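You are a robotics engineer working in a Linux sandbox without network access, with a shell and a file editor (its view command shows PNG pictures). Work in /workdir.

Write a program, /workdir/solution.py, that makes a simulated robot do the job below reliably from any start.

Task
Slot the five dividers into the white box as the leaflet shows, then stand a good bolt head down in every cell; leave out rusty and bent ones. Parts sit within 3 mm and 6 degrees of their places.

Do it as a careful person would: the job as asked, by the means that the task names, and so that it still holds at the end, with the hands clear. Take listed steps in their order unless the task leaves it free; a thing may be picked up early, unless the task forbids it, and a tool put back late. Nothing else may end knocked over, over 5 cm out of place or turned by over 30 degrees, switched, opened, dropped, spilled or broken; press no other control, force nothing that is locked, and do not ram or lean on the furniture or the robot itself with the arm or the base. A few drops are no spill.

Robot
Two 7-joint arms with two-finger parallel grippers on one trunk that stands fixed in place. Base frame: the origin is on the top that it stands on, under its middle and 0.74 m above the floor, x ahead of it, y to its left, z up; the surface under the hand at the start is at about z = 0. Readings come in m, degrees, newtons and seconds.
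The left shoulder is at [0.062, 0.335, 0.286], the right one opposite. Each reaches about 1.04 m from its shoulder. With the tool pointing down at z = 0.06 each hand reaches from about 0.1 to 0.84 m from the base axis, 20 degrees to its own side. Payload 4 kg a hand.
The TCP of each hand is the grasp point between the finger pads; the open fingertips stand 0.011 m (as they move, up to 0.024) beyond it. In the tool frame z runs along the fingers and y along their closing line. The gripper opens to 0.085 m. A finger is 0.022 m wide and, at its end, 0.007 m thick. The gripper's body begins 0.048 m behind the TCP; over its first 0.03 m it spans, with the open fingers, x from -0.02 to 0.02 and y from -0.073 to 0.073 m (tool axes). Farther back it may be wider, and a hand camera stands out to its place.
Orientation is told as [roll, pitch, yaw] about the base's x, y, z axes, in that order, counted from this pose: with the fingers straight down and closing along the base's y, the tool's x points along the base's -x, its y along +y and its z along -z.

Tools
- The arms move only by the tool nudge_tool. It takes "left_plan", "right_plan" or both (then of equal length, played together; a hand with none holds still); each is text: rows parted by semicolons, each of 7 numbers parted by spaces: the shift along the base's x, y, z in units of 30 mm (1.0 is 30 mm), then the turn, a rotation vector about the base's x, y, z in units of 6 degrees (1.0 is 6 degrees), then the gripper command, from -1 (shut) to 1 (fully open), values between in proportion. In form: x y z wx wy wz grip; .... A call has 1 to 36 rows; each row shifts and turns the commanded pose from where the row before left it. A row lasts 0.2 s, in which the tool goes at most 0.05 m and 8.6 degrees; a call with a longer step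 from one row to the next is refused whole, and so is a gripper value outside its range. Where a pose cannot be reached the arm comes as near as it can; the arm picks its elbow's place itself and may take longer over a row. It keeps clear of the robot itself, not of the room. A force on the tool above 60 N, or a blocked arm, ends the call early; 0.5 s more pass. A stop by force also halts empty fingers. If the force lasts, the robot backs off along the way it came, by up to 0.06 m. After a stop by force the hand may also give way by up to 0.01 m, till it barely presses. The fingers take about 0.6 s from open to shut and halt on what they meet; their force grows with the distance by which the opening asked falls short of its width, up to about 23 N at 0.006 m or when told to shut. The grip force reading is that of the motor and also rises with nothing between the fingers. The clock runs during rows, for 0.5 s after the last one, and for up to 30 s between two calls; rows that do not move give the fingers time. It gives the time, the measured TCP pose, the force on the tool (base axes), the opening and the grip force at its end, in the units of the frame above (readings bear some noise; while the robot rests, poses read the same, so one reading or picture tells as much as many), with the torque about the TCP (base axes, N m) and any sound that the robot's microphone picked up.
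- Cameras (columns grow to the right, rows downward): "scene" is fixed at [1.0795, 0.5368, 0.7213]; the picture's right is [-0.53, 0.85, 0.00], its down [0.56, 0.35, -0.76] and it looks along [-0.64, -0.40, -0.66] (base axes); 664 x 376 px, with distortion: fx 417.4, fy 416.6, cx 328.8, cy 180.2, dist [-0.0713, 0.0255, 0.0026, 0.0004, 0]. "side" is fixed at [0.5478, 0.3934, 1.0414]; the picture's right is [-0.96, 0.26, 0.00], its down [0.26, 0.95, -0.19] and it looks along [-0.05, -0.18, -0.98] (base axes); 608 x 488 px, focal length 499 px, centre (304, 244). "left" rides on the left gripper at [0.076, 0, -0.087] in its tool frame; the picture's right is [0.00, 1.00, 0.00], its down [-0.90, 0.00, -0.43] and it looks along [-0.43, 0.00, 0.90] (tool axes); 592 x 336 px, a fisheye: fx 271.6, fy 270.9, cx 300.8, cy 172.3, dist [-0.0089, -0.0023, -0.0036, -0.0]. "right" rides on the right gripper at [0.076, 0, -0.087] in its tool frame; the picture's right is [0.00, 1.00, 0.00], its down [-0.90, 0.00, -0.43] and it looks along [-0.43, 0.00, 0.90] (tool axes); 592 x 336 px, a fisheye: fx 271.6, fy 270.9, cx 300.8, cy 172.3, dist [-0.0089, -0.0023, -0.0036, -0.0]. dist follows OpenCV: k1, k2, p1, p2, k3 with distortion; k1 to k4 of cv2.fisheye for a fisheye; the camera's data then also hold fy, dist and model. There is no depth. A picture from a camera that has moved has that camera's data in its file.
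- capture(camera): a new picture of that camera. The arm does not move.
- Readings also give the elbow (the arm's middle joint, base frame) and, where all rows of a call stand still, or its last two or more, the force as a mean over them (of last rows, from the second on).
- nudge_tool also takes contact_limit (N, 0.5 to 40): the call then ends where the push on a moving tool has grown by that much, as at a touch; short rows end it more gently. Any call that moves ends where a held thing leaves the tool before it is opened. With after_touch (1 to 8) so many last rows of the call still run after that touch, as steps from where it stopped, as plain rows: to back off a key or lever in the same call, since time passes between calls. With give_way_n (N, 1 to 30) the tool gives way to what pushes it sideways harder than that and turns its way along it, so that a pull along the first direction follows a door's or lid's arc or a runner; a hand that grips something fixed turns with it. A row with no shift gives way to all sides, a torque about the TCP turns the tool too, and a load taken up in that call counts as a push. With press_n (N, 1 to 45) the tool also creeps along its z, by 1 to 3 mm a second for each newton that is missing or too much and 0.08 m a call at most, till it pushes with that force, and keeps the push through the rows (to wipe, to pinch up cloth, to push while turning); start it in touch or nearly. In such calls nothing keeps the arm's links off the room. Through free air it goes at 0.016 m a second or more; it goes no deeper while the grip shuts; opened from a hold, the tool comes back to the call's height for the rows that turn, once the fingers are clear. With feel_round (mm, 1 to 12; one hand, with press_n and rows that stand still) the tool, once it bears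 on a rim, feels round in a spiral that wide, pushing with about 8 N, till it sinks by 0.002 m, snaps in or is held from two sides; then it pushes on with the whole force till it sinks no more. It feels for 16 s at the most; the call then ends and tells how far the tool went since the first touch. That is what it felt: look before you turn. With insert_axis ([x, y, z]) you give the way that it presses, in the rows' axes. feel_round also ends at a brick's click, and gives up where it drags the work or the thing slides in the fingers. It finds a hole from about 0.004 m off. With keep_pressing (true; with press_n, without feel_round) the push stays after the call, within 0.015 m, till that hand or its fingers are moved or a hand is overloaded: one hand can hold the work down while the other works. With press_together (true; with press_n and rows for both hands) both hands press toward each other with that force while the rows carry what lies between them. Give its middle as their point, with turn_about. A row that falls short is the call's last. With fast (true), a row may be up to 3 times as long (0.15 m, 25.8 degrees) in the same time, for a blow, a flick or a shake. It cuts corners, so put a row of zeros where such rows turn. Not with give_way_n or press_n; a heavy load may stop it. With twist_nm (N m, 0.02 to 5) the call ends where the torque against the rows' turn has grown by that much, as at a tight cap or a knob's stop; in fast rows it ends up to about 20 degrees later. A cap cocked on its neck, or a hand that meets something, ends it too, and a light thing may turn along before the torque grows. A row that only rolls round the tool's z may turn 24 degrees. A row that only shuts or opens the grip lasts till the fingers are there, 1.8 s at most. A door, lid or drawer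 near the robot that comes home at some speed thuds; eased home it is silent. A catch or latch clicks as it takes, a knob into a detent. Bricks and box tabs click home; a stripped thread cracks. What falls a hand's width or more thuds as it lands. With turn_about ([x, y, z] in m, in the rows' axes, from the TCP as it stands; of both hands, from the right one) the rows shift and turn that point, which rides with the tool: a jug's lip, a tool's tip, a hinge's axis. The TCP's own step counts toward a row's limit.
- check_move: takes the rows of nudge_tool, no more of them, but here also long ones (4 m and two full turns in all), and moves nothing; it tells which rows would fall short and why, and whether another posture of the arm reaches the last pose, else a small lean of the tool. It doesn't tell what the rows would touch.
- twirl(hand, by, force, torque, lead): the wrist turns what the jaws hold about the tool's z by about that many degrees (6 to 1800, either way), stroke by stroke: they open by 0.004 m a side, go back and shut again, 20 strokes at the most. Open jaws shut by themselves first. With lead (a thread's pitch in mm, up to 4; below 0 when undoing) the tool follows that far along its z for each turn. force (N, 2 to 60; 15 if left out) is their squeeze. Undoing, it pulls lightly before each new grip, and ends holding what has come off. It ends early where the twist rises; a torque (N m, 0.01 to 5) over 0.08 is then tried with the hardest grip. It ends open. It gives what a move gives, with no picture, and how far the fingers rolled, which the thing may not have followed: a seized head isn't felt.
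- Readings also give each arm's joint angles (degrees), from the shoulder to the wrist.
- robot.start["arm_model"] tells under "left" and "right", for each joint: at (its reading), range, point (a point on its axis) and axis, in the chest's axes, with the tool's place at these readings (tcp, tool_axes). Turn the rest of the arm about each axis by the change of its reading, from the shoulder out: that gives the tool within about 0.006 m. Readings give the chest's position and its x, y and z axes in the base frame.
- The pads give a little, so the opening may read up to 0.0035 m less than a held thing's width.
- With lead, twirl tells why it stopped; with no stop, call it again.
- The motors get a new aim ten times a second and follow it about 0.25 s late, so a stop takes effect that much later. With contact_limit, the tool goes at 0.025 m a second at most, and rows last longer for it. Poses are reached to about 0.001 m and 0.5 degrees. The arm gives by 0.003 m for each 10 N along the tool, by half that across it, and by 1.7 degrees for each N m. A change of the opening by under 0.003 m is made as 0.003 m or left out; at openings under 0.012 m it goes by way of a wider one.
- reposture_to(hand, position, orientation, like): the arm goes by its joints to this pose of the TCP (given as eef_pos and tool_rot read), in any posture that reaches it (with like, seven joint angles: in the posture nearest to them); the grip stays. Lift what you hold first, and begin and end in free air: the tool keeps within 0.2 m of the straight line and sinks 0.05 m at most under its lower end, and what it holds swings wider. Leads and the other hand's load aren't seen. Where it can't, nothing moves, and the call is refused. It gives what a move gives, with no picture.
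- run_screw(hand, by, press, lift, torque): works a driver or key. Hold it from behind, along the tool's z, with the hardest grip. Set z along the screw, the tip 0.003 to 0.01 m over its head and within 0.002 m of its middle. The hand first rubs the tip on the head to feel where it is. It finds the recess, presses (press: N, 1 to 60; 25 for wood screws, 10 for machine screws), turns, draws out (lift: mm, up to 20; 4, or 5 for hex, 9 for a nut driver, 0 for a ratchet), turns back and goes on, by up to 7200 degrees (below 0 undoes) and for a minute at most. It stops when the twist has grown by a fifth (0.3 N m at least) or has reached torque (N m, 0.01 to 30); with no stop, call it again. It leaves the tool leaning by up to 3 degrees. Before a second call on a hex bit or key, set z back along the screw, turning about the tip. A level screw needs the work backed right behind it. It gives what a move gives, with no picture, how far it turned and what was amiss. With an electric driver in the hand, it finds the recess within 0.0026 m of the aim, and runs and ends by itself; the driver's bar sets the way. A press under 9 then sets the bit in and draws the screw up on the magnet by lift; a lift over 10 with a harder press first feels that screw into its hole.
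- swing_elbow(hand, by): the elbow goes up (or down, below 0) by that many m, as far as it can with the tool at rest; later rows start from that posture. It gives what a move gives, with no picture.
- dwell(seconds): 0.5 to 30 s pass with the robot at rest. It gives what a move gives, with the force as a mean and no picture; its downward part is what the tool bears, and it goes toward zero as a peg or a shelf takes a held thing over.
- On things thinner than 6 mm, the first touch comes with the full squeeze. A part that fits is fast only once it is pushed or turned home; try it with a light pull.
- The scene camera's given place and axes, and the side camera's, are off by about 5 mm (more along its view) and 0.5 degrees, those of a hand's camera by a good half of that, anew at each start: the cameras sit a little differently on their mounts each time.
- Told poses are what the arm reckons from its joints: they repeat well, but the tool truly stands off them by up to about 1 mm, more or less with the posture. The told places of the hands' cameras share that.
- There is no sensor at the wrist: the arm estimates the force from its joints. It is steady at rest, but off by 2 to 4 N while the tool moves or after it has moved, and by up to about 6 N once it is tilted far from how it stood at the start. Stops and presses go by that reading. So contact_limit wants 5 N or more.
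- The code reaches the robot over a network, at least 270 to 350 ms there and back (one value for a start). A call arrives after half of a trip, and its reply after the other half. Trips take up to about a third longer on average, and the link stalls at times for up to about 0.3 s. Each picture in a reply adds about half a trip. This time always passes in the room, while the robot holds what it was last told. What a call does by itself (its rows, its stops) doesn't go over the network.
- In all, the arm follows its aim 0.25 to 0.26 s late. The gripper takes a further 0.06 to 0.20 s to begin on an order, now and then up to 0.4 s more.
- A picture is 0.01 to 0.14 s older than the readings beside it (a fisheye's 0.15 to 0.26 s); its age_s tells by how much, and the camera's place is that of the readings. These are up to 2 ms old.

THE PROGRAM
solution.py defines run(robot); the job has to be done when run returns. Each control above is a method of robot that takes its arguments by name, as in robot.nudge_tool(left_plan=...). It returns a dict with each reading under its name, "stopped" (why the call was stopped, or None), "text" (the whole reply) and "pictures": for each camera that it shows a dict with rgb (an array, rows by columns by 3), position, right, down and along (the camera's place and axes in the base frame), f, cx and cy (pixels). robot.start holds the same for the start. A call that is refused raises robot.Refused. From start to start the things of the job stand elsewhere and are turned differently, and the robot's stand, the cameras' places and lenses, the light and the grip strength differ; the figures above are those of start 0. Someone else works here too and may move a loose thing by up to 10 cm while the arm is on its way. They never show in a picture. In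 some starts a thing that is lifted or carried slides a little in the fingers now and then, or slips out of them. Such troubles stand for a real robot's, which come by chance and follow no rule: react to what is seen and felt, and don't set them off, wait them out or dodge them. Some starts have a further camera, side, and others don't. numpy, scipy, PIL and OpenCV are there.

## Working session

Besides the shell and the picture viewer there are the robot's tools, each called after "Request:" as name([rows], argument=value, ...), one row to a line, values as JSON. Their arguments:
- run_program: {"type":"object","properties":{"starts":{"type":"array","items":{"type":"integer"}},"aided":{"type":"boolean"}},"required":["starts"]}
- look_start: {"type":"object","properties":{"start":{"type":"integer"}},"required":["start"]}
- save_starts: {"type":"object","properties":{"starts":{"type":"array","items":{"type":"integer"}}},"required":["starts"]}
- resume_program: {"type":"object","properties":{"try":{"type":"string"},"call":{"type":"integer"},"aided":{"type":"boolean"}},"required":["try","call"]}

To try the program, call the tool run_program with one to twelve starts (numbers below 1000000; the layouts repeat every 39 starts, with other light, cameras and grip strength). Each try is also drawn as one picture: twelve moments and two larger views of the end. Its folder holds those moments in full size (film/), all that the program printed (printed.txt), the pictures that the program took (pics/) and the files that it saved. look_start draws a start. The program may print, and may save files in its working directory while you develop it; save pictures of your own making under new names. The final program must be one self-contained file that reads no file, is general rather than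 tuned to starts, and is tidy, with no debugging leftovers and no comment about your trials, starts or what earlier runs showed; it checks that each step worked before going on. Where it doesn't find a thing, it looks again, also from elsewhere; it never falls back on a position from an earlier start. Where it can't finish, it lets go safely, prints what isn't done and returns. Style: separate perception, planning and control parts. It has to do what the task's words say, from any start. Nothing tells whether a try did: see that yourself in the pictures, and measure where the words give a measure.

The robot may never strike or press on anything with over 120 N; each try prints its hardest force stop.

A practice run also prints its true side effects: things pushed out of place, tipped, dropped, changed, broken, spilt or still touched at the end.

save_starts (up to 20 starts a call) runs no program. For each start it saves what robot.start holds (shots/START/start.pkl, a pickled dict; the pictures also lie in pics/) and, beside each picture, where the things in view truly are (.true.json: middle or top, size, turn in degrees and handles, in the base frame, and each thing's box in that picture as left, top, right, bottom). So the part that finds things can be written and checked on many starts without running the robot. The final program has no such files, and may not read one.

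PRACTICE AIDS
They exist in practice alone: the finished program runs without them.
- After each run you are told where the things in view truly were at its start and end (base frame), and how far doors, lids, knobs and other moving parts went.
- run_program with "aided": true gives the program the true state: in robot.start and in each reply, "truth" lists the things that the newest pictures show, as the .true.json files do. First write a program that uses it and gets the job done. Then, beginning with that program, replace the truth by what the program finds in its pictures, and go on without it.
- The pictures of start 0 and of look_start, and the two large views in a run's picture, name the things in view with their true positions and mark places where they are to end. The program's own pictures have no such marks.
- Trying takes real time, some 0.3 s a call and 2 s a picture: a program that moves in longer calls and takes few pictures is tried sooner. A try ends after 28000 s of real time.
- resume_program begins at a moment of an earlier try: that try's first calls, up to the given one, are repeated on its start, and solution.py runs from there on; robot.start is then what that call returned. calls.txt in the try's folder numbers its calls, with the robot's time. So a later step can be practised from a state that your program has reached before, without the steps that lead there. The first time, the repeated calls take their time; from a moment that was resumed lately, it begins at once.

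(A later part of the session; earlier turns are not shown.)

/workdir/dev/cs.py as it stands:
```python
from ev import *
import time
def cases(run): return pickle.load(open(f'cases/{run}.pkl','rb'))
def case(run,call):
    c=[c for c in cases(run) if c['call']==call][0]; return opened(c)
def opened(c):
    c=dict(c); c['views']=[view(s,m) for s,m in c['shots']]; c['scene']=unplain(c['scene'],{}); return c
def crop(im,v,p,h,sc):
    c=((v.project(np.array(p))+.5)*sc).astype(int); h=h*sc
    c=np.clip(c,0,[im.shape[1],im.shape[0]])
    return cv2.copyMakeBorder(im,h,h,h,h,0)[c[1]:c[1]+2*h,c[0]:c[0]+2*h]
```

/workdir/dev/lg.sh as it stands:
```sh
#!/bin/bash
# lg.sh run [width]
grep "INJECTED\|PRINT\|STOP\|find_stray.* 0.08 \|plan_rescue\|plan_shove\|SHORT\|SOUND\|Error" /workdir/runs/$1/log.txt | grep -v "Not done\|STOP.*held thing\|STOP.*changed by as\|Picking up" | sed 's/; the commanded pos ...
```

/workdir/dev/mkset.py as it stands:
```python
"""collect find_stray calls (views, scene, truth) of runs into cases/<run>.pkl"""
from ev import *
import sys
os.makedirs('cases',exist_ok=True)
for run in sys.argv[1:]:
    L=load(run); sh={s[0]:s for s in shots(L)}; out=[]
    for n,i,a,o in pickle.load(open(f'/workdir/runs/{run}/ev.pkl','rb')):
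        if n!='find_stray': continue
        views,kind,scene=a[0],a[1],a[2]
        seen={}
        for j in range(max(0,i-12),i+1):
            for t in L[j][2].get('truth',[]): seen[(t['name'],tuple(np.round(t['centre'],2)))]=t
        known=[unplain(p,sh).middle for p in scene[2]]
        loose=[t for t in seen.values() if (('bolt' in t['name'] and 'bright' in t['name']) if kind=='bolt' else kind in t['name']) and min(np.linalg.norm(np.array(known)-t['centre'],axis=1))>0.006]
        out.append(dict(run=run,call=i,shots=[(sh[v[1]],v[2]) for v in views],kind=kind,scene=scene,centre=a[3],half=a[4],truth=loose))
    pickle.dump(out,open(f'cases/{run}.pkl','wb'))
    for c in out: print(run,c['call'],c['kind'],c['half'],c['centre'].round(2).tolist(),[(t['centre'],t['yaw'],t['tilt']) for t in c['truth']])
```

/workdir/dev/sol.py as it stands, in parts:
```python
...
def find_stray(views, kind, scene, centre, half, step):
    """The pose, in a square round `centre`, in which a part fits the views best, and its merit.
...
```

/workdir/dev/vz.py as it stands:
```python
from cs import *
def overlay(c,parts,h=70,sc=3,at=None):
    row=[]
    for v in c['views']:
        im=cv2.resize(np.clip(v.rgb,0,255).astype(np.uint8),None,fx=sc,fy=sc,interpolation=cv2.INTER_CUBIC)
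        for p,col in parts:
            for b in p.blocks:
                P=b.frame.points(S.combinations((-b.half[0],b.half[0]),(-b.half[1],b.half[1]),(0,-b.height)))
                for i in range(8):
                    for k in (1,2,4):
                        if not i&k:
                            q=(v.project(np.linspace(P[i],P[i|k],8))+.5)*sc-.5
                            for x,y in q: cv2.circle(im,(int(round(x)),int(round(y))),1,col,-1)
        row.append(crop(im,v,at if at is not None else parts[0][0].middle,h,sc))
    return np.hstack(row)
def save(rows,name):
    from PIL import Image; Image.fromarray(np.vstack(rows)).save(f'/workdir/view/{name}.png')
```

Request:
run_program(starts=[36,37,38,0,1,3], aided=true)

```text
start 36: the program ran to its end; ended at 879 s after 427 calls; force stops 0; side effects: none; picture: runs/015_start36/film.png
truly, at the start (base frame, m): short divider middle [0.747, 0.247, 0.036], turned 178.0 degrees; short divider middle [0.746, 0.211, 0.036], turned 178.0 degrees; short divider middle [0.745, 0.175, 0.036], turned 178.0 degrees; long divider middle [0.744, 0.139, 0.036], turned 178.0 degrees; long divider middle [0.743, 0.103, 0.036], turned 178.0 degrees; bright long bolt middle [0.372, 0.22, 0.046], turned 169.0 degrees; bright long bolt middle [0.28, 0.22, 0.046], turned 162.0 degrees; bright long bolt middle [0.234, 0.22, 0.046], turned 170.0 degrees; bright long bolt middle [0.188, 0.22, 0.046], turned -168.0 degrees; bright long bolt middle [0.372, 0.17, 0.046], turned 167.0 degrees; bright long bolt middle [0.326, 0.17, 0.046], turned -170.0 degrees; bright long bolt middle [0.28, 0.17, 0.046], turned 169.0 degrees; bright long bolt middle [0.188, 0.17, 0.046], turned -179.0 degrees; bright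 long bolt middle [0.372, 0.12, 0.046], turned -161.0 degrees; bright long bolt middle [0.326, 0.12, 0.046], turned 155.0 degrees; bright long bolt middle [0.234, 0.12, 0.046], turned 161.0 degrees
truly, at the end (base frame, m): short divider middle [0.558, 0.169, 0.038], turned 90.0 degrees; short divider middle [0.526, 0.169, 0.038], turned 90.0 degrees; short divider middle [0.493, 0.169, 0.038], turned 90.0 degrees; long divider middle [0.526, 0.185, 0.038], turned 180.0 degrees; long divider middle [0.526, 0.152, 0.038], turned 180.0 degrees; bright long bolt middle [0.575, 0.203, 0.048], turned -180.0 degrees; bright long bolt middle [0.575, 0.171, 0.048], turned 179.0 degrees; bright long bolt middle [0.476, 0.169, 0.048], turned 179.0 degrees; bright long bolt middle [0.51, 0.136, 0.048], turned 179.0 degrees; bright long bolt middle [0.509, 0.203, 0.048], turned 180.0 degrees; bright long bolt middle [0.543, 0.17, 0.048], turned 180.0 degrees; bright long bolt middle [0.476, 0.203, 0.048], turned -179.0 degrees; bright long bolt middle [0.476, 0.135, 0.048], turned -2.0 degrees; bright long bolt middle [0.51, 0.17, 0.048], turned 179.0 degrees; bright long bolt middle [0.542, 0.137, 0.048], turned -180.0 degrees; bright long bolt middle [0.575, 0.137, 0.048], turned -180.0 degrees

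start 37: the program ran to its end; ended at 1741 s after 759 calls; force stops 0; side effects: none; picture: runs/015_start37/film.png
truly, at the start (base frame, m): short divider middle [0.597, -0.21, 0.036], turned 89.0 degrees; short divider middle [0.562, -0.209, 0.036], turned 89.0 degrees; short divider middle [0.526, -0.209, 0.036], turned 89.0 degrees; long divider middle [0.49, -0.209, 0.036], turned 89.0 degrees; long divider middle [0.454, -0.208, 0.036], turned 89.0 degrees; bright long bolt middle [0.57, 0.178, 0.046], turned 79.0 degrees; bright long bolt middle [0.57, 0.27, 0.046], turned 72.0 degrees; bright long bolt middle [0.57, 0.316, 0.046], turned 80.0 degrees; bright long bolt middle [0.57, 0.362, 0.046], turned 102.0 degrees; bright long bolt middle [0.52, 0.178, 0.046], turned 77.0 degrees; bright long bolt middle [0.52, 0.224, 0.046], turned 100.0 degrees; bright long bolt middle [0.52, 0.27, 0.046], turned 79.0 degrees; bright long bolt middle [0.52, 0.362, 0.046], turned 91.0 degrees; bright long bolt middle [0.47, 0.178, 0.046], turned 109.0 degrees; bright long bolt middle [0.47, 0.224, 0.046], turned 65.0 degrees; bright long bolt middle [0.47, 0.316, 0.046], turned 71.0 degrees
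truly, at the end (base frame, m): short divider middle [0.519, -0.008, 0.038], turned 0.0 degrees; short divider middle [0.519, 0.025, 0.038], turned 0.0 degrees; short divider middle [0.519, 0.059, 0.038], turned 0.0 degrees; long divider middle [0.536, 0.025, 0.038], turned 90.0 degrees; long divider middle [0.503, 0.025, 0.038], turned 90.0 degrees; bright long bolt middle [0.519, 0.008, 0.048], turned 90.0 degrees; bright long bolt middle [0.552, -0.024, 0.048], turned -89.0 degrees; bright long bolt middle [0.519, 0.074, 0.048], turned 91.0 degrees; bright long bolt middle [0.553, 0.075, 0.048], turned 90.0 degrees; bright long bolt middle [0.487, 0.041, 0.048], turned 90.0 degrees; bright long bolt middle [0.487, -0.024, 0.048], turned -90.0 degrees; bright long bolt middle [0.487, 0.075, 0.048], turned 90.0 degrees; bright long bolt middle [0.552, 0.042, 0.048], turned 90.0 degrees; bright long bolt middle [0.552, 0.009, 0.048], turned 90.0 degrees; bright long bolt middle [0.519, -0.024, 0.048], turned 89.0 degrees; bright long bolt middle [0.52, 0.041, 0.048], turned 90.0 degrees

start 38: the program ran to its end; ended at 3514 s after 1389 calls; force stops 0; side effects: none; picture: runs/015_start38/film.png
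truly, at the start (base frame, m): short divider middle [0.753, 0.236, 0.036], turned 178.0 degrees; short divider middle [0.752, 0.2, 0.036], turned 178.0 degrees; short divider middle [0.751, 0.164, 0.036], turned 178.0 degrees; long divider middle [0.749, 0.128, 0.036], turned 178.0 degrees; long divider middle [0.748, 0.092, 0.036], turned 178.0 degrees; bright long bolt middle [0.372, 0.22, 0.046], turned 169.0 degrees; bright long bolt middle [0.28, 0.22, 0.046], turned 162.0 degrees; bright long bolt middle [0.234, 0.22, 0.046], turned 170.0 degrees; bright long bolt middle [0.188, 0.22, 0.046], turned -168.0 degrees; bright long bolt middle [0.372, 0.17, 0.046], turned 167.0 degrees; bright long bolt middle [0.326, 0.17, 0.046], turned -170.0 degrees; bright long bolt middle [0.28, 0.17, 0.046], turned 169.0 degrees; bright long bolt middle [0.188, 0.17, 0.046], turned -179.0 degrees; bright long bolt middle [0.372, 0.12, 0.046], turned -161.0 degrees; bright long bolt middle [0.326, 0.12, 0.046], turned 155.0 degrees; bright long bolt middle [0.234, 0.12, 0.046], turned 161.0 degrees
truly, at the end (base frame, m): short divider middle [0.558, 0.169, 0.038], turned 90.0 degrees; short divider middle [0.525, 0.169, 0.038], turned 90.0 degrees; short divider middle [0.492, 0.169, 0.038], turned 90.0 degrees; long divider middle [0.525, 0.185, 0.038], turned 180.0 degrees; long divider middle [0.525, 0.153, 0.038], turned 180.0 degrees; bright long bolt middle [0.574, 0.203, 0.048], turned -179.0 degrees; bright long bolt middle [0.414, 0.151, 0.006], turned 170.0 degrees; bright long bolt middle [0.477, 0.136, 0.048], turned 2.0 degrees; bright long bolt middle [0.543, 0.137, 0.048], turned -179.0 degrees; bright long bolt middle [0.575, 0.171, 0.048], turned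 -179.0 degrees; bright long bolt middle [0.575, 0.139, 0.048], turned -180.0 degrees; bright long bolt middle [0.542, 0.171, 0.048], turned 179.0 degrees; bright long bolt middle [0.477, 0.163, 0.048], turned 0.0 degrees; bright long bolt middle [0.47, 0.2, 0.048], turned 101.0 degrees; bright long bolt middle [0.475, 0.19, 0.068], turned 90.0 degrees; bright long bolt middle [0.509, 0.203, 0.048], turned -180.0 degrees

start 0: the program ran to its end; ended at 2884 s after 1150 calls; force stops 0; side effects: none; picture: runs/015_start0/film.png
truly, at the start (base frame, m): short divider middle [0.758, 0.243, 0.036], turned 179.0 degrees; short divider middle [0.758, 0.207, 0.036], turned 179.0 degrees; short divider middle [0.757, 0.171, 0.036], turned 179.0 degrees; long divider middle [0.757, 0.135, 0.036], turned 179.0 degrees; long divider middle [0.756, 0.099, 0.036], turned 179.0 degrees; bright long bolt middle [0.372, 0.22, 0.046], turned 169.0 degrees; bright long bolt middle [0.28, 0.22, 0.046], turned 162.0 degrees; bright long bolt middle [0.234, 0.22, 0.046], turned 170.0 degrees; bright long bolt middle [0.188, 0.22, 0.046], turned -168.0 degrees; bright long bolt middle [0.372, 0.17, 0.046], turned 167.0 degrees; bright long bolt middle [0.326, 0.17, 0.046], turned -170.0 degrees; bright long bolt middle [0.28, 0.17, 0.046], turned 169.0 degrees; bright long bolt middle [0.188, 0.17, 0.046], turned -179.0 degrees; bright long bolt middle [0.372, 0.12, 0.046], turned -161.0 degrees; bright long bolt middle [0.326, 0.12, 0.046], turned 155.0 degrees; bright long bolt middle [0.234, 0.12, 0.046], turned 161.0 degrees
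truly, at the end (base frame, m): short divider middle [0.558, 0.17, 0.038], turned 90.0 degrees; short divider middle [0.525, 0.17, 0.038], turned 90.0 degrees; short divider middle [0.492, 0.17, 0.038], turned 90.0 degrees; long divider middle [0.526, 0.187, 0.038], turned 180.0 degrees; long divider middle [0.526, 0.153, 0.038], turned 180.0 degrees; bright long bolt middle [0.308, 0.207, 0.03], turned 92.0 degrees; bright long bolt middle [0.476, 0.17, 0.048], turned 180.0 degrees; bright long bolt middle [0.509, 0.137, 0.048], turned 179.0 degrees; bright long bolt middle [0.541, 0.136, 0.048], turned -180.0 degrees; bright long bolt middle [0.541, 0.204, 0.048], turned -180.0 degrees; bright long bolt middle [0.509, 0.203, 0.048], turned 179.0 degrees; bright long bolt middle [0.475, 0.137, 0.048], turned 179.0 degrees; bright long bolt middle [0.476, 0.202, 0.048], turned 180.0 degrees; bright long bolt middle [0.574, 0.137, 0.048], turned 179.0 degrees; bright long bolt middle [0.541, 0.171, 0.048], turned -179.0 degrees; bright long bolt middle [0.575, 0.17, 0.048], turned 179.0 degrees

start 1: the program ran to its end; ended at 1308 s after 580 calls; force stops 0; side effects: none; picture: runs/015_start1/film.png
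truly, at the start (base frame, m): short divider middle [0.59, -0.181, 0.036], turned 102.0 degrees; short divider middle [0.554, -0.189, 0.036], turned 102.0 degrees; short divider middle [0.519, -0.196, 0.036], turned 102.0 degrees; long divider middle [0.484, -0.203, 0.036], turned 102.0 degrees; long divider middle [0.449, -0.21, 0.036], turned 102.0 degrees; bright long bolt middle [0.57, 0.178, 0.046], turned 79.0 degrees; bright long bolt middle [0.57, 0.27, 0.046], turned 72.0 degrees; bright long bolt middle [0.57, 0.316, 0.046], turned 80.0 degrees; bright long bolt middle [0.57, 0.362, 0.046], turned 102.0 degrees; bright long bolt middle [0.52, 0.178, 0.046], turned 77.0 degrees; bright long bolt middle [0.52, 0.224, 0.046], turned 100.0 degrees; bright long bolt middle [0.52, 0.27, 0.046], turned 79.0 degrees; bright long bolt middle [0.52, 0.362, 0.046], turned 91.0 degrees; bright long bolt middle [0.47, 0.178, 0.046], turned 109.0 degrees; bright long bolt middle [0.47, 0.224, 0.046], turned 65.0 degrees; bright long bolt middle [0.47, 0.316, 0.046], turned 71.0 degrees
truly, at the end (base frame, m): short divider middle [0.519, -0.009, 0.038], turned 1.0 degrees; short divider middle [0.519, 0.025, 0.038], turned 0.0 degrees; short divider middle [0.519, 0.058, 0.038], turned 0.0 degrees; long divider middle [0.536, 0.024, 0.038], turned 90.0 degrees; long divider middle [0.503, 0.024, 0.038], turned 90.0 degrees; bright long bolt middle [0.519, 0.008, 0.048], turned 90.0 degrees; bright long bolt middle [0.519, 0.042, 0.048], turned 90.0 degrees; bright long bolt middle [0.519, 0.074, 0.048], turned 90.0 degrees; bright long bolt middle [0.553, 0.075, 0.048], turned 91.0 degrees; bright long bolt middle [0.52, -0.026, 0.048], turned 91.0 degrees;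 bright long bolt middle [0.552, -0.025, 0.048], turned 90.0 degrees; bright long bolt middle [0.487, -0.025, 0.048], turned -90.0 degrees; bright long bolt middle [0.552, 0.041, 0.048], turned 90.0 degrees; bright long bolt middle [0.486, 0.008, 0.048], turned 90.0 degrees; bright long bolt middle [0.488, 0.042, 0.048], turned 90.0 degrees; bright long bolt middle [0.487, 0.073, 0.048], turned 90.0 degrees

start 3: the program ran to its end; ended at 1222 s after 556 calls; force stops 0; side effects: none; picture: runs/015_start3/film.png
truly, at the start (base frame, m): short divider middle [0.715, 0.243, 0.036], turned -172.0 degrees; short divider middle [0.72, 0.208, 0.036], turned -172.0 degrees; short divider middle [0.725, 0.172, 0.036], turned -172.0 degrees; long divider middle [0.73, 0.136, 0.036], turned -172.0 degrees; long divider middle [0.735, 0.101, 0.036], turned -172.0 degrees; bright long bolt middle [0.372, 0.22, 0.046], turned 169.0 degrees; bright long bolt middle [0.28, 0.22, 0.046], turned 162.0 degrees; bright long bolt middle [0.234, 0.22, 0.046], turned 170.0 degrees; bright long bolt middle [0.188, 0.22, 0.046], turned -168.0 degrees; bright long bolt middle [0.372, 0.17, 0.046], turned 167.0 degrees; bright long bolt middle [0.326, 0.17, 0.046], turned -170.0 degrees; bright long bolt middle [0.28, 0.17, 0.046], turned 169.0 degrees; bright long bolt middle [0.188, 0.17, 0.046], turned -179.0 degrees; bright long bolt middle [0.372, 0.12, 0.046], turned -161.0 degrees; bright long bolt middle [0.326, 0.12, 0.046], turned 155.0 degrees; bright long bolt middle [0.234, 0.12, 0.046], turned 161.0 degrees
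truly, at the end (base frame, m): short divider middle [0.525, 0.17, 0.038], turned 90.0 degrees; short divider middle [0.558, 0.17, 0.038], turned 90.0 degrees; short divider middle [0.492, 0.17, 0.038], turned 90.0 degrees; long divider middle [0.526, 0.187, 0.038], turned -180.0 degrees; long divider middle [0.525, 0.153, 0.038], turned -180.0 degrees; bright long bolt middle [0.575, 0.203, 0.048], turned -179.0 degrees; bright long bolt middle [0.575, 0.171, 0.048], turned -180.0 degrees; bright long bolt middle [0.476, 0.203, 0.048], turned -180.0 degrees; bright long bolt middle [0.541, 0.136, 0.048], turned -180.0 degrees; bright long bolt middle [0.476, 0.136, 0.048], turned 180.0 degrees; bright long bolt middle [0.508, 0.202, 0.048], turned -179.0 degrees; bright long bolt middle [0.476, 0.17, 0.048], turned -180.0 degrees; bright long bolt middle [0.509, 0.136, 0.048], turned 179.0 degrees; bright long bolt middle [0.575, 0.137, 0.048], turned 180.0 degrees; bright long bolt middle [0.542, 0.169, 0.048], turned 0.0 degrees; bright long bolt middle [0.508, 0.169, 0.048], turned -180.0 degrees
```

```bash
cd /workdir; for s in 36 37 38 0 1 3; do echo == $s; dev/lg.sh 015_start$s 150 | sed 's/Trouble: stopped in row/slip row/; s/the held thing left the tool//' | grep -v "Trouble: injected" | head -40; done
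```

```text
== 36
[266] INJECTED [241.2 174.4 190.5 -0.3 -1.8 -88.01]
[299] find_stray bolt 0.08 merit 0.38 [612. 206. 16.] tilt 95 TRUE bolt [0.575, 0.203, 0.048] yaw -180.0 tilt 0
[377] find_stray bolt 0.08 merit 1.1 [168. 161. 30.] tilt 79 TRUE bolt [0.168, 0.161, 0.031] yaw 111.0 tilt 77
[377] plan_rescue right [173.66 160.52 48.69 4.99 11.23 13.83] 0.012 grasp [[378, 154, 182, 0, 45, -90.0], [378, 199, 200, 33, 33, -220.0]]
[427] All fives and twelve bolts are in place.
== 37
[115] slip row 6 (left hand): 
[174] INJECTED [521. 187.7 191.2 0.7 -1.1 171.71]
[205] find_stray bolt 0.08 merit 0.83 [491. 216. 30.] tilt 90 TRUE bolt [0.491, 0.216, 0.03] yaw 104.0 tilt 90
[205] plan_rescue None
[213] INJECTED [572.2 238. 190.3 -0.5 1.1 165.01]
[244] find_stray bolt 0.08 merit 0.91 [572. 310. 31.] tilt 95 TRUE bolt [0.572, 0.31, 0.03] yaw 0.0 tilt 90
[244] plan_rescue left [574.54 306.29 50.61 -8.3 4.77 -93.97] 0.012 grasp [[521, 286, 181, 0, 50, -270.0], [521, 237, 198, -50, -8, -186.0]]
[305] INJECTED [509.3 212.9 190.7 1.9 1.1 171.81]
[337] find_stray bolt 0.08 merit 0.84 [491. 217. 30.] tilt 90 TRUE bolt [0.491, 0.216, 0.03] yaw 104.0 tilt 90
[337] plan_rescue None
[377] INJECTED [475.9 149.6 191.4 -2.6 1.3 167.11]
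[408] find_stray bolt 0.08 merit 1.04 [500. 214. 32.] tilt 71 TRUE bolt [0.5, 0.214, 0.032] yaw 103.0 tilt 70
[408] plan_rescue left [ 484.8 207.89 52.69 -3.8 11.33 -164.21] 0.012 LIFT ONLY None
[413] Trouble: the fallen part cannot be turned upright from where it lay
[443] find_stray bolt 0.08 merit 0.97 [475. 138. 25.] tilt 106 TRUE bolt [0.475, 0.137, 0.025] yaw -34.0 tilt 107
[443] plan_rescue left [ 476.79 140.64 44.88 -4.12 -4.28 -100.08] 0.012 grasp [[521, 287, 180, -6, -53, -82.0], [523, 234, 194, -49, -25, -200.0]]
[539] find_stray bolt 0.08 merit 1.04 [538. 262. 30.] tilt 92 TRUE bolt [0.538, 0.261, 0.03] yaw -78.0 tilt 90
[539] plan_rescue left [ 524.3 257.51 48.92 -3.54 1.62 -167.81] 0.012 LIFT ONLY None
[546] Trouble: the fallen part cannot be turned upright from where it lay
[606] find_stray bolt 0.08 merit 1.05 [515. 263. 31.] tilt 95 TRUE bolt [0.514, 0.263, 0.03] yaw 114.0 tilt 90
[606] plan_rescue left [ 514.5 264.74 50.26 -5. -4.62 -335.88] 0.012 grasp [[521, 285, 182, -0, 45, -270.0], [521, 239, 200, 27, -38, 51.0]]
[637] The bolt at (-50, +33) mm sits badly; setting it again.
[706] find_stray bolt 0.08 merit 0.88 [553. 224. 30.] tilt 92 TRUE bolt [0.553, 0.075, 0.048] yaw 90.0 tilt 0
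[706] plan_rescue left [ 550.09 195.05 49.89 -1.64 1.85 -275.24] 0.026 grasp [[521, 304, 162, -0, -45, -90.0], [521, 239, 200, 0, -45, -270.0]]
[759] All fives and twelve bolts are in place.
== 38
[138] INJECTED [466.4 191. 190.8 -2. -2.3 83.51]
[169] find_stray bolt 0.08 merit 1.1 [416. 159. 9.] tilt 97 TRUE bolt [0.416, 0.159, 0.008] yaw 167.0 tilt 95
[169] plan_rescue None
[237] INJECTED [458. 203.5 190.5 -2.4 -0.8 90.41]
[244] The bolt at (-50, +33) mm sits badly; setting it again.
[248] Trouble: the fingers met something on their way to the part
[276] find_stray bolt 0.08 merit 1.1 [416. 158. 9.] tilt 96 TRUE bolt [0.416, 0.159, 0.008] yaw 167.0 tilt 95
[276] plan_rescue None
[332] The bolt at (-50, +33) mm caught on its way in.
[337] The bolt at (-50, +33) mm caught on its way in.
[343] The bolt at (-50, +33) mm caught on its way in.
[344] Trouble: the bolt at (-50, +33) mm does not go in
[352] The bolt at (-50, +33) mm sits badly; setting it again.
[355] Trouble: the fingers met something on their way to the part
[385] find_stray bolt 0.08 merit 1.1 [416. 159. 9.] tilt 95 TRUE bolt [0.416, 0.159, 0.008] yaw 167.0 tilt 95
[385] plan_rescue None
[398] The bolt at (-50, +33) mm caught on its way in.
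[403] The bolt at (-50, +33) mm caught on its way in.
[408] The bolt at (-50, +33) mm caught on its way in.
[409] Trouble: the bolt at (-50, +33) mm does not go in
[417] The bolt at (-50, +33) mm sits badly; setting it again.
[422] Trouble: the fingers met something on their way to the part
[440] SHORT the arm can: row 8 (row 8: joint 1 at its end (1 is at the shoulder); short by 0.025 m and 1.0 degrees) right_
[442] SHORT the arm can: row 3 (row 3: joint 1 at its end (1 is at the shoulder); short by 0.003 m and 5.0 degrees) right_
[444] SHORT the arm can: row 2 (row 2: joint 1 at its end (1 is at the shoulder); short by 0.003 m and 4.0 degrees) right_
[446] SHORT the arm can: row 1 (row 1: joint 1 at its end (1 is at the shoulder); short by 0.006 m and 3.0 degrees) right_
[476] find_stray bolt 0.08 merit 1.1 [240. 263. 22.] tilt 120 TRUE bolt [0.241, 0.263, 0.021] yaw 125.0 tilt 120
[476] plan_rescue right [ 241.34 261.41 39.09 3.42 0.08 -268.1 ] 0.012 grasp [[477, 155, 179, -31, -48, -231.0], [467, 207, 189, -50, -24, -19.0]]
[515] SHORT the arm can: row 6 (row 6: joint 1 at its end (1 is at the shoulder); short by 0.005 m and 0.0 degrees) right_
[517] SHORT the arm can: row 3 (row 3: joint 1 at its end (1 is at the shoulder); short by 0.001 m and 4.0 degrees) right_
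[519] SHORT the arm can: row 3 (row 3: joint 1 at its end (1 is at the shoulder); short by 0.006 m and 8.0 degrees) right_
[521] SHORT the arm can: row 1 (row 1: joint 1 at its end (1 is at the shoulder); short by 0.006 m and 2.0 degrees) right_
[551] find_stray bolt 0.08 merit 1.11 [416. 158. 10.] tilt 97 TRUE bolt [0.416, 0.159, 0.008] yaw 167.0 tilt 95
[551] plan_rescue None
[551] plan_shove [[426, 208, 39, 0, 0, -11.0], [413, 143, 39, 0, 0, -11.0]]
[556] Trouble: no hand got to a fallen part, so it was pushed along
[574] SHORT the arm can: row 8 (row 8: joint 1 at its end (1 is at the shoulder); short by 0.023 m and 1.0 degrees) right_
[576] SHORT the arm can: row 3 (row 3: joint 1 at its end (1 is at the shoulder); short by 0.002 m and 4.0 degrees) right_
[578] SHORT the arm can: row 2 (row 2: joint 1 at its end (1 is at the shoulder); short by 0.009 m and 8.0 degrees) right_
[580] SHORT the arm can: row 1 (row 1: joint 1 at its end (1 is at the shoulder); short by 0.033 m and 3.0 degrees) right_
== 0
[90] INJECTED [726. 164. 153.3 -1.1 4.6 169.91]
[146] find_stray short 0.08 merit 0.77 [755. 195. 26.] tilt 90 TRUE short [0.755, 0.195, 0.027] yaw 180.0 tilt 90
[146] plan_rescue left [ 722.69 194.84 45.79 -0.47 -0.42 -180.18] 0.048 grasp [[697, 184, 184, -45, -0, -360.0], [631, 147, 193, -45, 0, -180.0]]
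[214] INJECTED [212.2 167.5 191. 0.6 -1. -89.71]
[291] INJECTED [398. 211. 191.3 2.5 -1.9 81.01]
[322] find_stray bolt 0.08 merit 0.84 [337. 207. 29.] tilt 90 TRUE bolt [0.336, 0.207, 0.03] yaw 109.0 tilt 90
[322] plan_rescue None
[346] INJECTED [312.4 229.2 191.3 0.5 2.4 75.01]
[378] find_stray bolt 0.08 merit 0.77 [336. 206. 29.] tilt 90 TRUE bolt [0.336, 0.207, 0.03] yaw 109.0 tilt 90
[378] plan_rescue None
[432] INJECTED [319.4 162.9 191.1 -2.6 1.5 80.91]
[464] find_stray bolt 0.08 merit 1.0 [343. 186. 33.] tilt 64 TRUE bolt [0.343, 0.187, 0.032] yaw 135.0 tilt 65
[464] plan_rescue left [ 368.77 211.31 55.41 3.77 49.25 -311.74] 0.012 grasp None
[482] The bolt at (-50, -33) mm sits badly; setting it again.
[591] find_stray bolt 0.08 merit 1.07 [245. 231. 30.] tilt 90 TRUE bolt [0.245, 0.231, 0.03] yaw -102.0 tilt 90
[591] plan_rescue right [247.39 231.73 49.43 -3.53 0.12 -11.92] 0.012 grasp [[378, 155, 182, 0, 45, -90.0], [378, 200, 200, -45, 7, -353.0]]
[634] SHORT the arm can: row 7 (row 7: joint 1 at its end (1 is at the shoulder); short by 0.015 m and 0.0 degrees) right_
[636] SHORT the arm can: row 4 (row 4: joint 1 at its end (1 is at the shoulder); short by 0.001 m and 4.0 degrees) right_
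[638] SHORT the arm can: row 2 (row 2: joint 1 at its end (1 is at the shoulder); short by 0.007 m and 6.0 degrees) right_
[640] SHORT the arm can: row 1 (row 1: joint 1 at its end (1 is at the shoulder); short by 0.008 m and 1.0 degrees) right_
[665] SHORT m can: row 8 (row 8: joint 1, 4, 7 at its end (1 is at the shoulder); short by 0.001 m and 3.0 degrees) right_
[672] find_stray bolt 0.08 merit 1.06 [146. 165. 20.] tilt 119 TRUE bolt [0.145, 0.166, 0.021] yaw 32.0 tilt 119
[672] plan_rescue right [147.39 163.43 37.39 3.14 0.76 -8.97] 0.012 grasp [[477, 155, 179, 31, 48, -51.0], [466, 206, 189, -50, -24, -19.0]]
[713] SHORT the arm can: row 7 (row 7: joint 1 at its end (1 is at the shoulder); short by 0.013 m and 0.0 degrees) right_
[715] SHORT the arm can: row 6 (row 6: joint 1 at its end (1 is at the shoulder); short by 0.002 m and 8.0 degrees) right_
[717] SHORT the arm can: row 2 (row 2: joint 1 at its end (1 is at the shoulder); short by 0.006 m and 4.0 degrees) right_
[719] SHORT the arm can: row 1 (row 1: joint 1 at its end (1 is at the shoulder); short by 0.011 m and 0.0 degrees) right_
[749] find_stray bolt 0.08 merit 0.81 [337. 207. 30.] tilt 89 TRUE bolt [0.337, 0.207, 0.03] yaw 110.0 tilt 90
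[749] plan_rescue None
[749] plan_shove [[393, 228, 54, 0, 20, -341.0], [357, 216, 54, 0, 20, -341.0]]
[753] Trouble: no hand got to a fallen part, so it was pushed along
[806] find_stray bolt 0.08 merit 0.73 [208. 158. 44.] tilt 10 TRUE bolt [0.308, 0.207, 0.03] yaw 92.0 tilt 90
[806] plan_rescue right [ 205.46 159.35 74.54 3.87 -0.53 -159.82] 0.012 LIFT ONLY None
[815] Trouble: the fallen part cannot be turned upright from where it lay
[836] SHORT the arm can: row 8 (row 8: joint 1 at its end (1 is at the shoulder); short by 0.011 m and 0.0 degrees) right_
[838] SHORT the arm can: row 6 (row 6: joint 1 at its end (1 is at the shoulder); short by 0.003 m and 8.0 degrees) right_
[840] SHORT the arm can: row 2 (row 2: joint 1 at its end (1 is at the shoulder); short by 0.008 m and 6.0 degrees) right_
[842] SHORT the arm can: row 1 (row 1: joint 1 at its end (1 is at the shoulder); short by 0.008 m and 2.0 degrees) right_
[874] find_stray bolt 0.08 merit 0.86 [301. 165. 46.] tilt 9 TRUE bolt [0.308, 0.207, 0.03] yaw 92.0 tilt 90
[874] plan_rescue left [294.56 164.42 88.77 9.31 -0.05 -84.92] 0.012 grasp None
== 1
[114] INJECTED [ 555.5 320.8 191. 2.4 -0.1 -169.81]
[218] INJECTED [557.7 85.4 189.5 0.4 -0.9 175.91]
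[249] find_stray bolt 0.08 merit 1.09 [496. 128. 7.] tilt 94 TRUE bolt [0.496, 0.128, 0.006] yaw 91.0 tilt 90
[249] plan_rescue None
[380] find_stray bolt 0.08 merit 1.07 [496. 129. 6.] tilt 95 TRUE bolt [0.496, 0.128, 0.006] yaw 91.0 tilt 90
[380] plan_rescue None
[380] plan_shove [[547, 130, 27, 0, 0, -89.0], [480, 128, 27, 0, 0, -89.0]]
[383] Trouble: no hand got to a fallen part, so it was pushed along
[439] find_stray bolt 0.08 merit 1.08 [433. 128. 6.] tilt 94 TRUE bolt [0.434, 0.128, 0.006] yaw 91.0 tilt 90
[439] plan_rescue left [ 418.05 128.9 24.48 4.3 4.19 -179.2 ] 0.012 LIFT ONLY None
[445] Trouble: the fallen part cannot be turned upright from where it lay
[504] find_stray bolt 0.08 merit 1.14 [ 485. -133. 18.] tilt 94 TRUE bolt [0.485, -0.133, 0.018] yaw -78.0 tilt 90
[504] plan_rescue left [ 485.81 -133.61 34.77 -1.4 3.79 -167.52] 0.012 grasp [[521, 282, 180, -0, -45, -90.0], [521, 239, 200, -0, 45, -90.0]]
[527] The bolt at (-50, +33) mm sits badly; setting it again.
[541] The bolt at (-50, +33) mm sits badly; setting it again.
[580] All fives and twelve bolts are in place.
== 3
[54] INJECTED [699. 248.2 154.3 -1.5 -2.4 179.41]
[110] find_stray short 0.08 merit 0.45 [709. 249. 48.] tilt 1 TRUE short [0.709, 0.248, 0.049] yaw -173.0 tilt 0
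[110] plan_rescue left [ 709.44 248.99 80.75 0.13 -0.63 -172.95] 0.003 grasp None
[218] INJECTED [482.2 184.5 190.7 -2.3 -2.1 87.11]
[250] find_stray bolt 0.08 merit 0.68 [487. 241. 43.] tilt 165 TRUE bolt [0.487, 0.241, 0.042] yaw 127.0 tilt 165
[250] plan_rescue left [ 487.22 250.12 58.37 -2.89 34.8 -278.11] 0.012 grasp [[377, 187, 179, -29, -48, -53.0], [386, 133, 185, -40, -40, -217.0]]
[290] The bolt at (-50, -33) mm sits badly; setting it again.
[422] INJECTED [502.2 151.1 190.6 0.8 2.3 86.71]
[478] find_stray bolt 0.08 merit 0.59 [494. 109. 68.] tilt 107 TRUE bolt [0.494, 0.109, 0.068] yaw -160.0 tilt 103
[478] plan_rescue left [492.64 111.38 84.88 2.39 -3.05 -79.43] 0.012 grasp [[378, 186, 179, 6, -53, -98.0], [376, 136, 194, 49, -25, 20.0]]
[503] The bolt at (+16, +0) mm sits badly; setting it again.
[518] The bolt at (-50, -33) mm sits badly; setting it again.
[556] All fives and twelve bolts are in place.
```

```bash
cd /workdir; dev/lg.sh 015_start0 150 | grep -v SHORT | awk '/^\[749/{p=1} p' | head -30; echo; dev/lg.sh 015_start38 150 | grep -v SHORT | awk '/^\[551/{p=1} p' | head -40; grep -n "find_stray" runs/015_start0/log.txt | awk -F: '{print $2}' | sed 's/  */ /g' | awk '/^\[7[3-9]|^\[8/' | cut -c1-130
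```

```text
[749] find_stray bolt 0.08 merit 0.81 [337. 207. 30.] tilt 89 TRUE bolt [0.337, 0.207, 0.03] yaw 110.0 tilt 90
[749] plan_rescue None
[749] plan_shove [[393, 228, 54, 0, 20, -341.0], [357, 216, 54, 0, 20, -341.0]]
[753] Trouble: no hand got to a fallen part, so it was pushed along
[806] find_stray bolt 0.08 merit 0.73 [208. 158. 44.] tilt 10 TRUE bolt [0.308, 0.207, 0.03] yaw 92.0 tilt 90
[806] plan_rescue right [ 205.46 159.35 74.54 3.87 -0.53 -159.82] 0.012 LIFT ONLY None
[815] Trouble: the fallen part cannot be turned upright from where it lay
[874] find_stray bolt 0.08 merit 0.86 [301. 165. 46.] tilt 9 TRUE bolt [0.308, 0.207, 0.03] yaw 92.0 tilt 90
[874] plan_rescue left [294.56 164.42 88.77 9.31 -0.05 -84.92] 0.012 grasp None
[886] The bolt at (-16, +0) mm caught on its way in.
[891] The bolt at (-16, +0) mm caught on its way in.
[896] The bolt at (-16, +0) mm caught on its way in.
[897] Trouble: the bolt at (-16, +0) mm does not go in
[956] find_stray bolt 0.08 merit 0.85 [729. 177. 60.] tilt 9 TRUE bolt [0.575, 0.17, 0.048] yaw 179.0 tilt 0
[956] plan_rescue left [ 728.04 176.62 74.39 0.65 -1.08 -355.21] 0.012 LIFT ONLY None
[963] Trouble: the fallen part cannot be turned upright from where it lay
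[1018] find_stray bolt 0.08 merit 0.86 [737. 170. 60.] tilt 10 TRUE bolt [0.575, 0.17, 0.048] yaw 179.0 tilt 0
[1018] plan_rescue left [ 734.01 170.04 74.36 -0.25 10.2 -174.46] 0.012 LIFT ONLY None
[1022] Trouble: the fallen part cannot be turned upright from where it lay
[1079] find_stray bolt 0.08 merit 0.88 [737. 171. 58.] tilt 11 TRUE bolt [0.575, 0.17, 0.048] yaw 179.0 tilt 0
[1079] plan_rescue left [ 733.78 170.59 72.04 -0.03 8.89 -173.77] 0.012 LIFT ONLY None
[1084] Trouble: the fallen part cannot be turned upright from where it lay
[1139] find_stray bolt 0.08 merit 0.84 [735. 171. 58.] tilt 10 TRUE bolt [0.575, 0.17, 0.048] yaw 179.0 tilt 0
[1139] plan_rescue left [ 732.16 170.44 72.69 -0.53 -10.2 -356.1 ] 0.012 LIFT ONLY None
[1145] Trouble: the fallen part cannot be turned upright from where it lay
[1145] Giving up: the fallen part cannot be turned upright from where it lay

[551] find_stray bolt 0.08 merit 1.11 [416. 158. 10.] tilt 97 TRUE bolt [0.416, 0.159, 0.008] yaw 167.0 tilt 95
[551] plan_rescue None
[551] plan_shove [[426, 208, 39, 0, 0, -11.0], [413, 143, 39, 0, 0, -11.0]]
[556] Trouble: no hand got to a fallen part, so it was pushed along
[612] find_stray bolt 0.08 merit 1.05 [187. 188. 32.] tilt 67 TRUE bolt [0.187, 0.188, 0.031] yaw 180.0 tilt 66
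[612] plan_rescue right [186.33 203.15 54.03 1.77 -6.66 -91.38] 0.012 LIFT ONLY None
[622] Trouble: the fallen part cannot be turned upright from where it lay
[679] find_stray bolt 0.08 merit 1.13 [278. 210. 31.] tilt 92 TRUE bolt [0.279, 0.21, 0.03] yaw -180.0 tilt 90
[679] plan_rescue None
[679] plan_shove [[277, 158, 59, 0, 0, -269.0], [277, 197, 59, 0, 0, -269.0]]
[682] Trouble: no hand got to a fallen part, so it was pushed along
[689] Looking again for the tray.
[744] find_stray bolt 0.08 merit 1.1 [276. 239. 30.] tilt 91 TRUE bolt [0.276, 0.24, 0.03] yaw -175.0 tilt 90
[744] plan_rescue right [274.64 240.99 49.54 2.23 -11.02 -85.1 ] 0.012 grasp [[278, 185, 183, 1, 42, -89.0], [278, 227, 203, 9, -42, -103.0]]
[771] The bolt at (-50, +0) mm sits badly; setting it again.
[837] find_stray bolt 0.08 merit 1.13 [414. 151. 7.] tilt 92 TRUE bolt [0.414, 0.151, 0.006] yaw 170.0 tilt 90
[846] find_stray bolt 0.08 merit 1.12 [414. 151. 7.] tilt 91 TRUE bolt [0.414, 0.151, 0.006] yaw 170.0 tilt 90
[854] find_stray bolt 0.08 merit 0.26 [611. 130. 16.] tilt 96 TRUE bolt [0.575, 0.139, 0.048] yaw 180.0 tilt 0
[854] Trouble: no part is left for the bolt at (-50, +33) mm
[859] The bolt at (-50, +33) mm sits badly; setting it again.
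[937] find_stray bolt 0.08 merit 1.13 [414. 151. 7.] tilt 92 TRUE bolt [0.414, 0.151, 0.006] yaw 170.0 tilt 90
[946] find_stray bolt 0.08 merit 1.11 [414. 151. 7.] tilt 92 TRUE bolt [0.414, 0.151, 0.006] yaw 170.0 tilt 90
[954] find_stray bolt 0.08 merit 0.32 [611. 131. 17.] tilt 97 TRUE bolt [0.575, 0.139, 0.048] yaw -180.0 tilt 0
[954] Trouble: no part is left for the bolt at (-50, +33) mm
[1018] find_stray bolt 0.08 merit 1.13 [414. 151. 7.] tilt 92 TRUE bolt [0.414, 0.151, 0.006] yaw 170.0 tilt 90
[1027] find_stray bolt 0.08 merit 1.12 [414. 151. 7.] tilt 91 TRUE bolt [0.414, 0.151, 0.006] yaw 170.0 tilt 90
[1036] find_stray bolt 0.08 merit 0.31 [611. 129. 17.] tilt 98 TRUE bolt [0.575, 0.139, 0.048] yaw -180.0 tilt 0
[1036] Trouble: no part is left for the bolt at (-50, +33) mm
[1100] find_stray bolt 0.08 merit 0.76 [228. 198. 48.] tilt 9 TRUE bolt [0.414, 0.151, 0.006] yaw 170.0 tilt 90
[1100] plan_rescue left [ 221.98 192.35 89.31 -9.15 -19.51 -267.13] 0.012 grasp None
[1114] The bolt at (-50, +33) mm caught on its way in.
[1119] The bolt at (-50, +33) mm caught on its way in.
[1124] The bolt at (-50, +33) mm caught on its way in.
[1125] Trouble: the bolt at (-50, +33) mm does not go in
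[1186] find_stray bolt 0.08 merit 1.09 [414. 151. 7.] tilt 92 TRUE bolt [0.414, 0.151, 0.006] yaw 170.0 tilt 90
[1194] find_stray bolt 0.08 merit 0.8 [632. 148. 13.] tilt 78 TRUE bolt [0.575, 0.139, 0.048] yaw -180.0 tilt 0
[1194] plan_rescue left [ 634.59 149.5 28.74 -5.15 1.83 -351.59] 0.012 grasp [[278, 212, 180, -2, 45, -272.0], [277, 172, 203, 10, 44, -76.0]]
[1212] The bolt at (-50, +33) mm caught on its way in.
[1217] The bolt at (-50, +33) mm caught on its way in.
[1223] The bolt at (-50, +33) mm caught on its way in.
[732] find_stray bolt 0.2 merit 0.49 [336. 207. 31.] tilt 91 TRUE bright long bolt [0.337, 0.207, 0.03] yaw 110.0 tilt 90
[741] find_stray bolt 0.2 merit 0.74 [337. 207. 29.] tilt 90 TRUE bright long bolt [0.337, 0.207, 0.03] yaw 110.0 tilt 90
[749] find_stray bolt 0.08 merit 0.81 [337. 207. 30.] tilt 89 TRUE bright long bolt [0.337, 0.207, 0.03] yaw 110.0 tilt 90
[780] find_stray bolt 0.2 merit 0.46 [611. 132. 16.] tilt 97 TRUE bright long bolt [0.574, 0.137, 0.048] yaw 179.0 tilt 0
[789] find_stray bolt 0.2 merit 0.39 [307. 205. 34.] tilt 97 TRUE bright long bolt [0.308, 0.207, 0.03] yaw 92.0 tilt 90
[797] find_stray bolt 0.2 merit 0.69 [208. 158. 45.] tilt 10 TRUE bright long bolt [0.308, 0.207, 0.03] yaw 92.0 tilt 90
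[806] find_stray bolt 0.08 merit 0.73 [208. 158. 44.] tilt 10 TRUE bright long bolt [0.308, 0.207, 0.03] yaw 92.0 tilt 90
[847] find_stray bolt 0.2 merit 0.44 [610. 134. 17.] tilt 95 TRUE bright long bolt [0.574, 0.137, 0.048] yaw 179.0 tilt 0
[856] find_stray bolt 0.2 merit 0.61 [310. 196. 49.] tilt 46 TRUE bright long bolt [0.308, 0.207, 0.03] yaw 92.0 tilt 90
[865] find_stray bolt 0.2 merit 0.95 [301. 165. 45.] tilt 11 TRUE bright long bolt [0.308, 0.207, 0.03] yaw 92.0 tilt 90
[874] find_stray bolt 0.08 merit 0.86 [301. 165. 46.] tilt 9 TRUE bright long bolt [0.308, 0.207, 0.03] yaw 92.0 tilt 90
```

```bash
cd /workdir/dev; python3 mkset.py 015_start{36,37,38,0,1,3} > o3.txt; python3 - <<'E'
from vz import *
rows=[]
for run,call,at in [('015_start38',276,(0.476,0.195,0.06)),('015_start0',806,None)]:
    cs_=cases(run); c=opened(min([c for c in cs_ if c['half']>0.1 or run=='015_start0'],key=lambda c:abs(c['call']-call)))
    p,m=S.find_stray(c['views'],c['kind'],c['scene'],c['centre'],c['half'],0.001 if c['half']>0.1 else 0.0007)
    rows.append(overlay(c,[(p,(255,0,0))],h=52,sc=3,at=at))
save(rows,'a')
E
```

```text
(no output)
```

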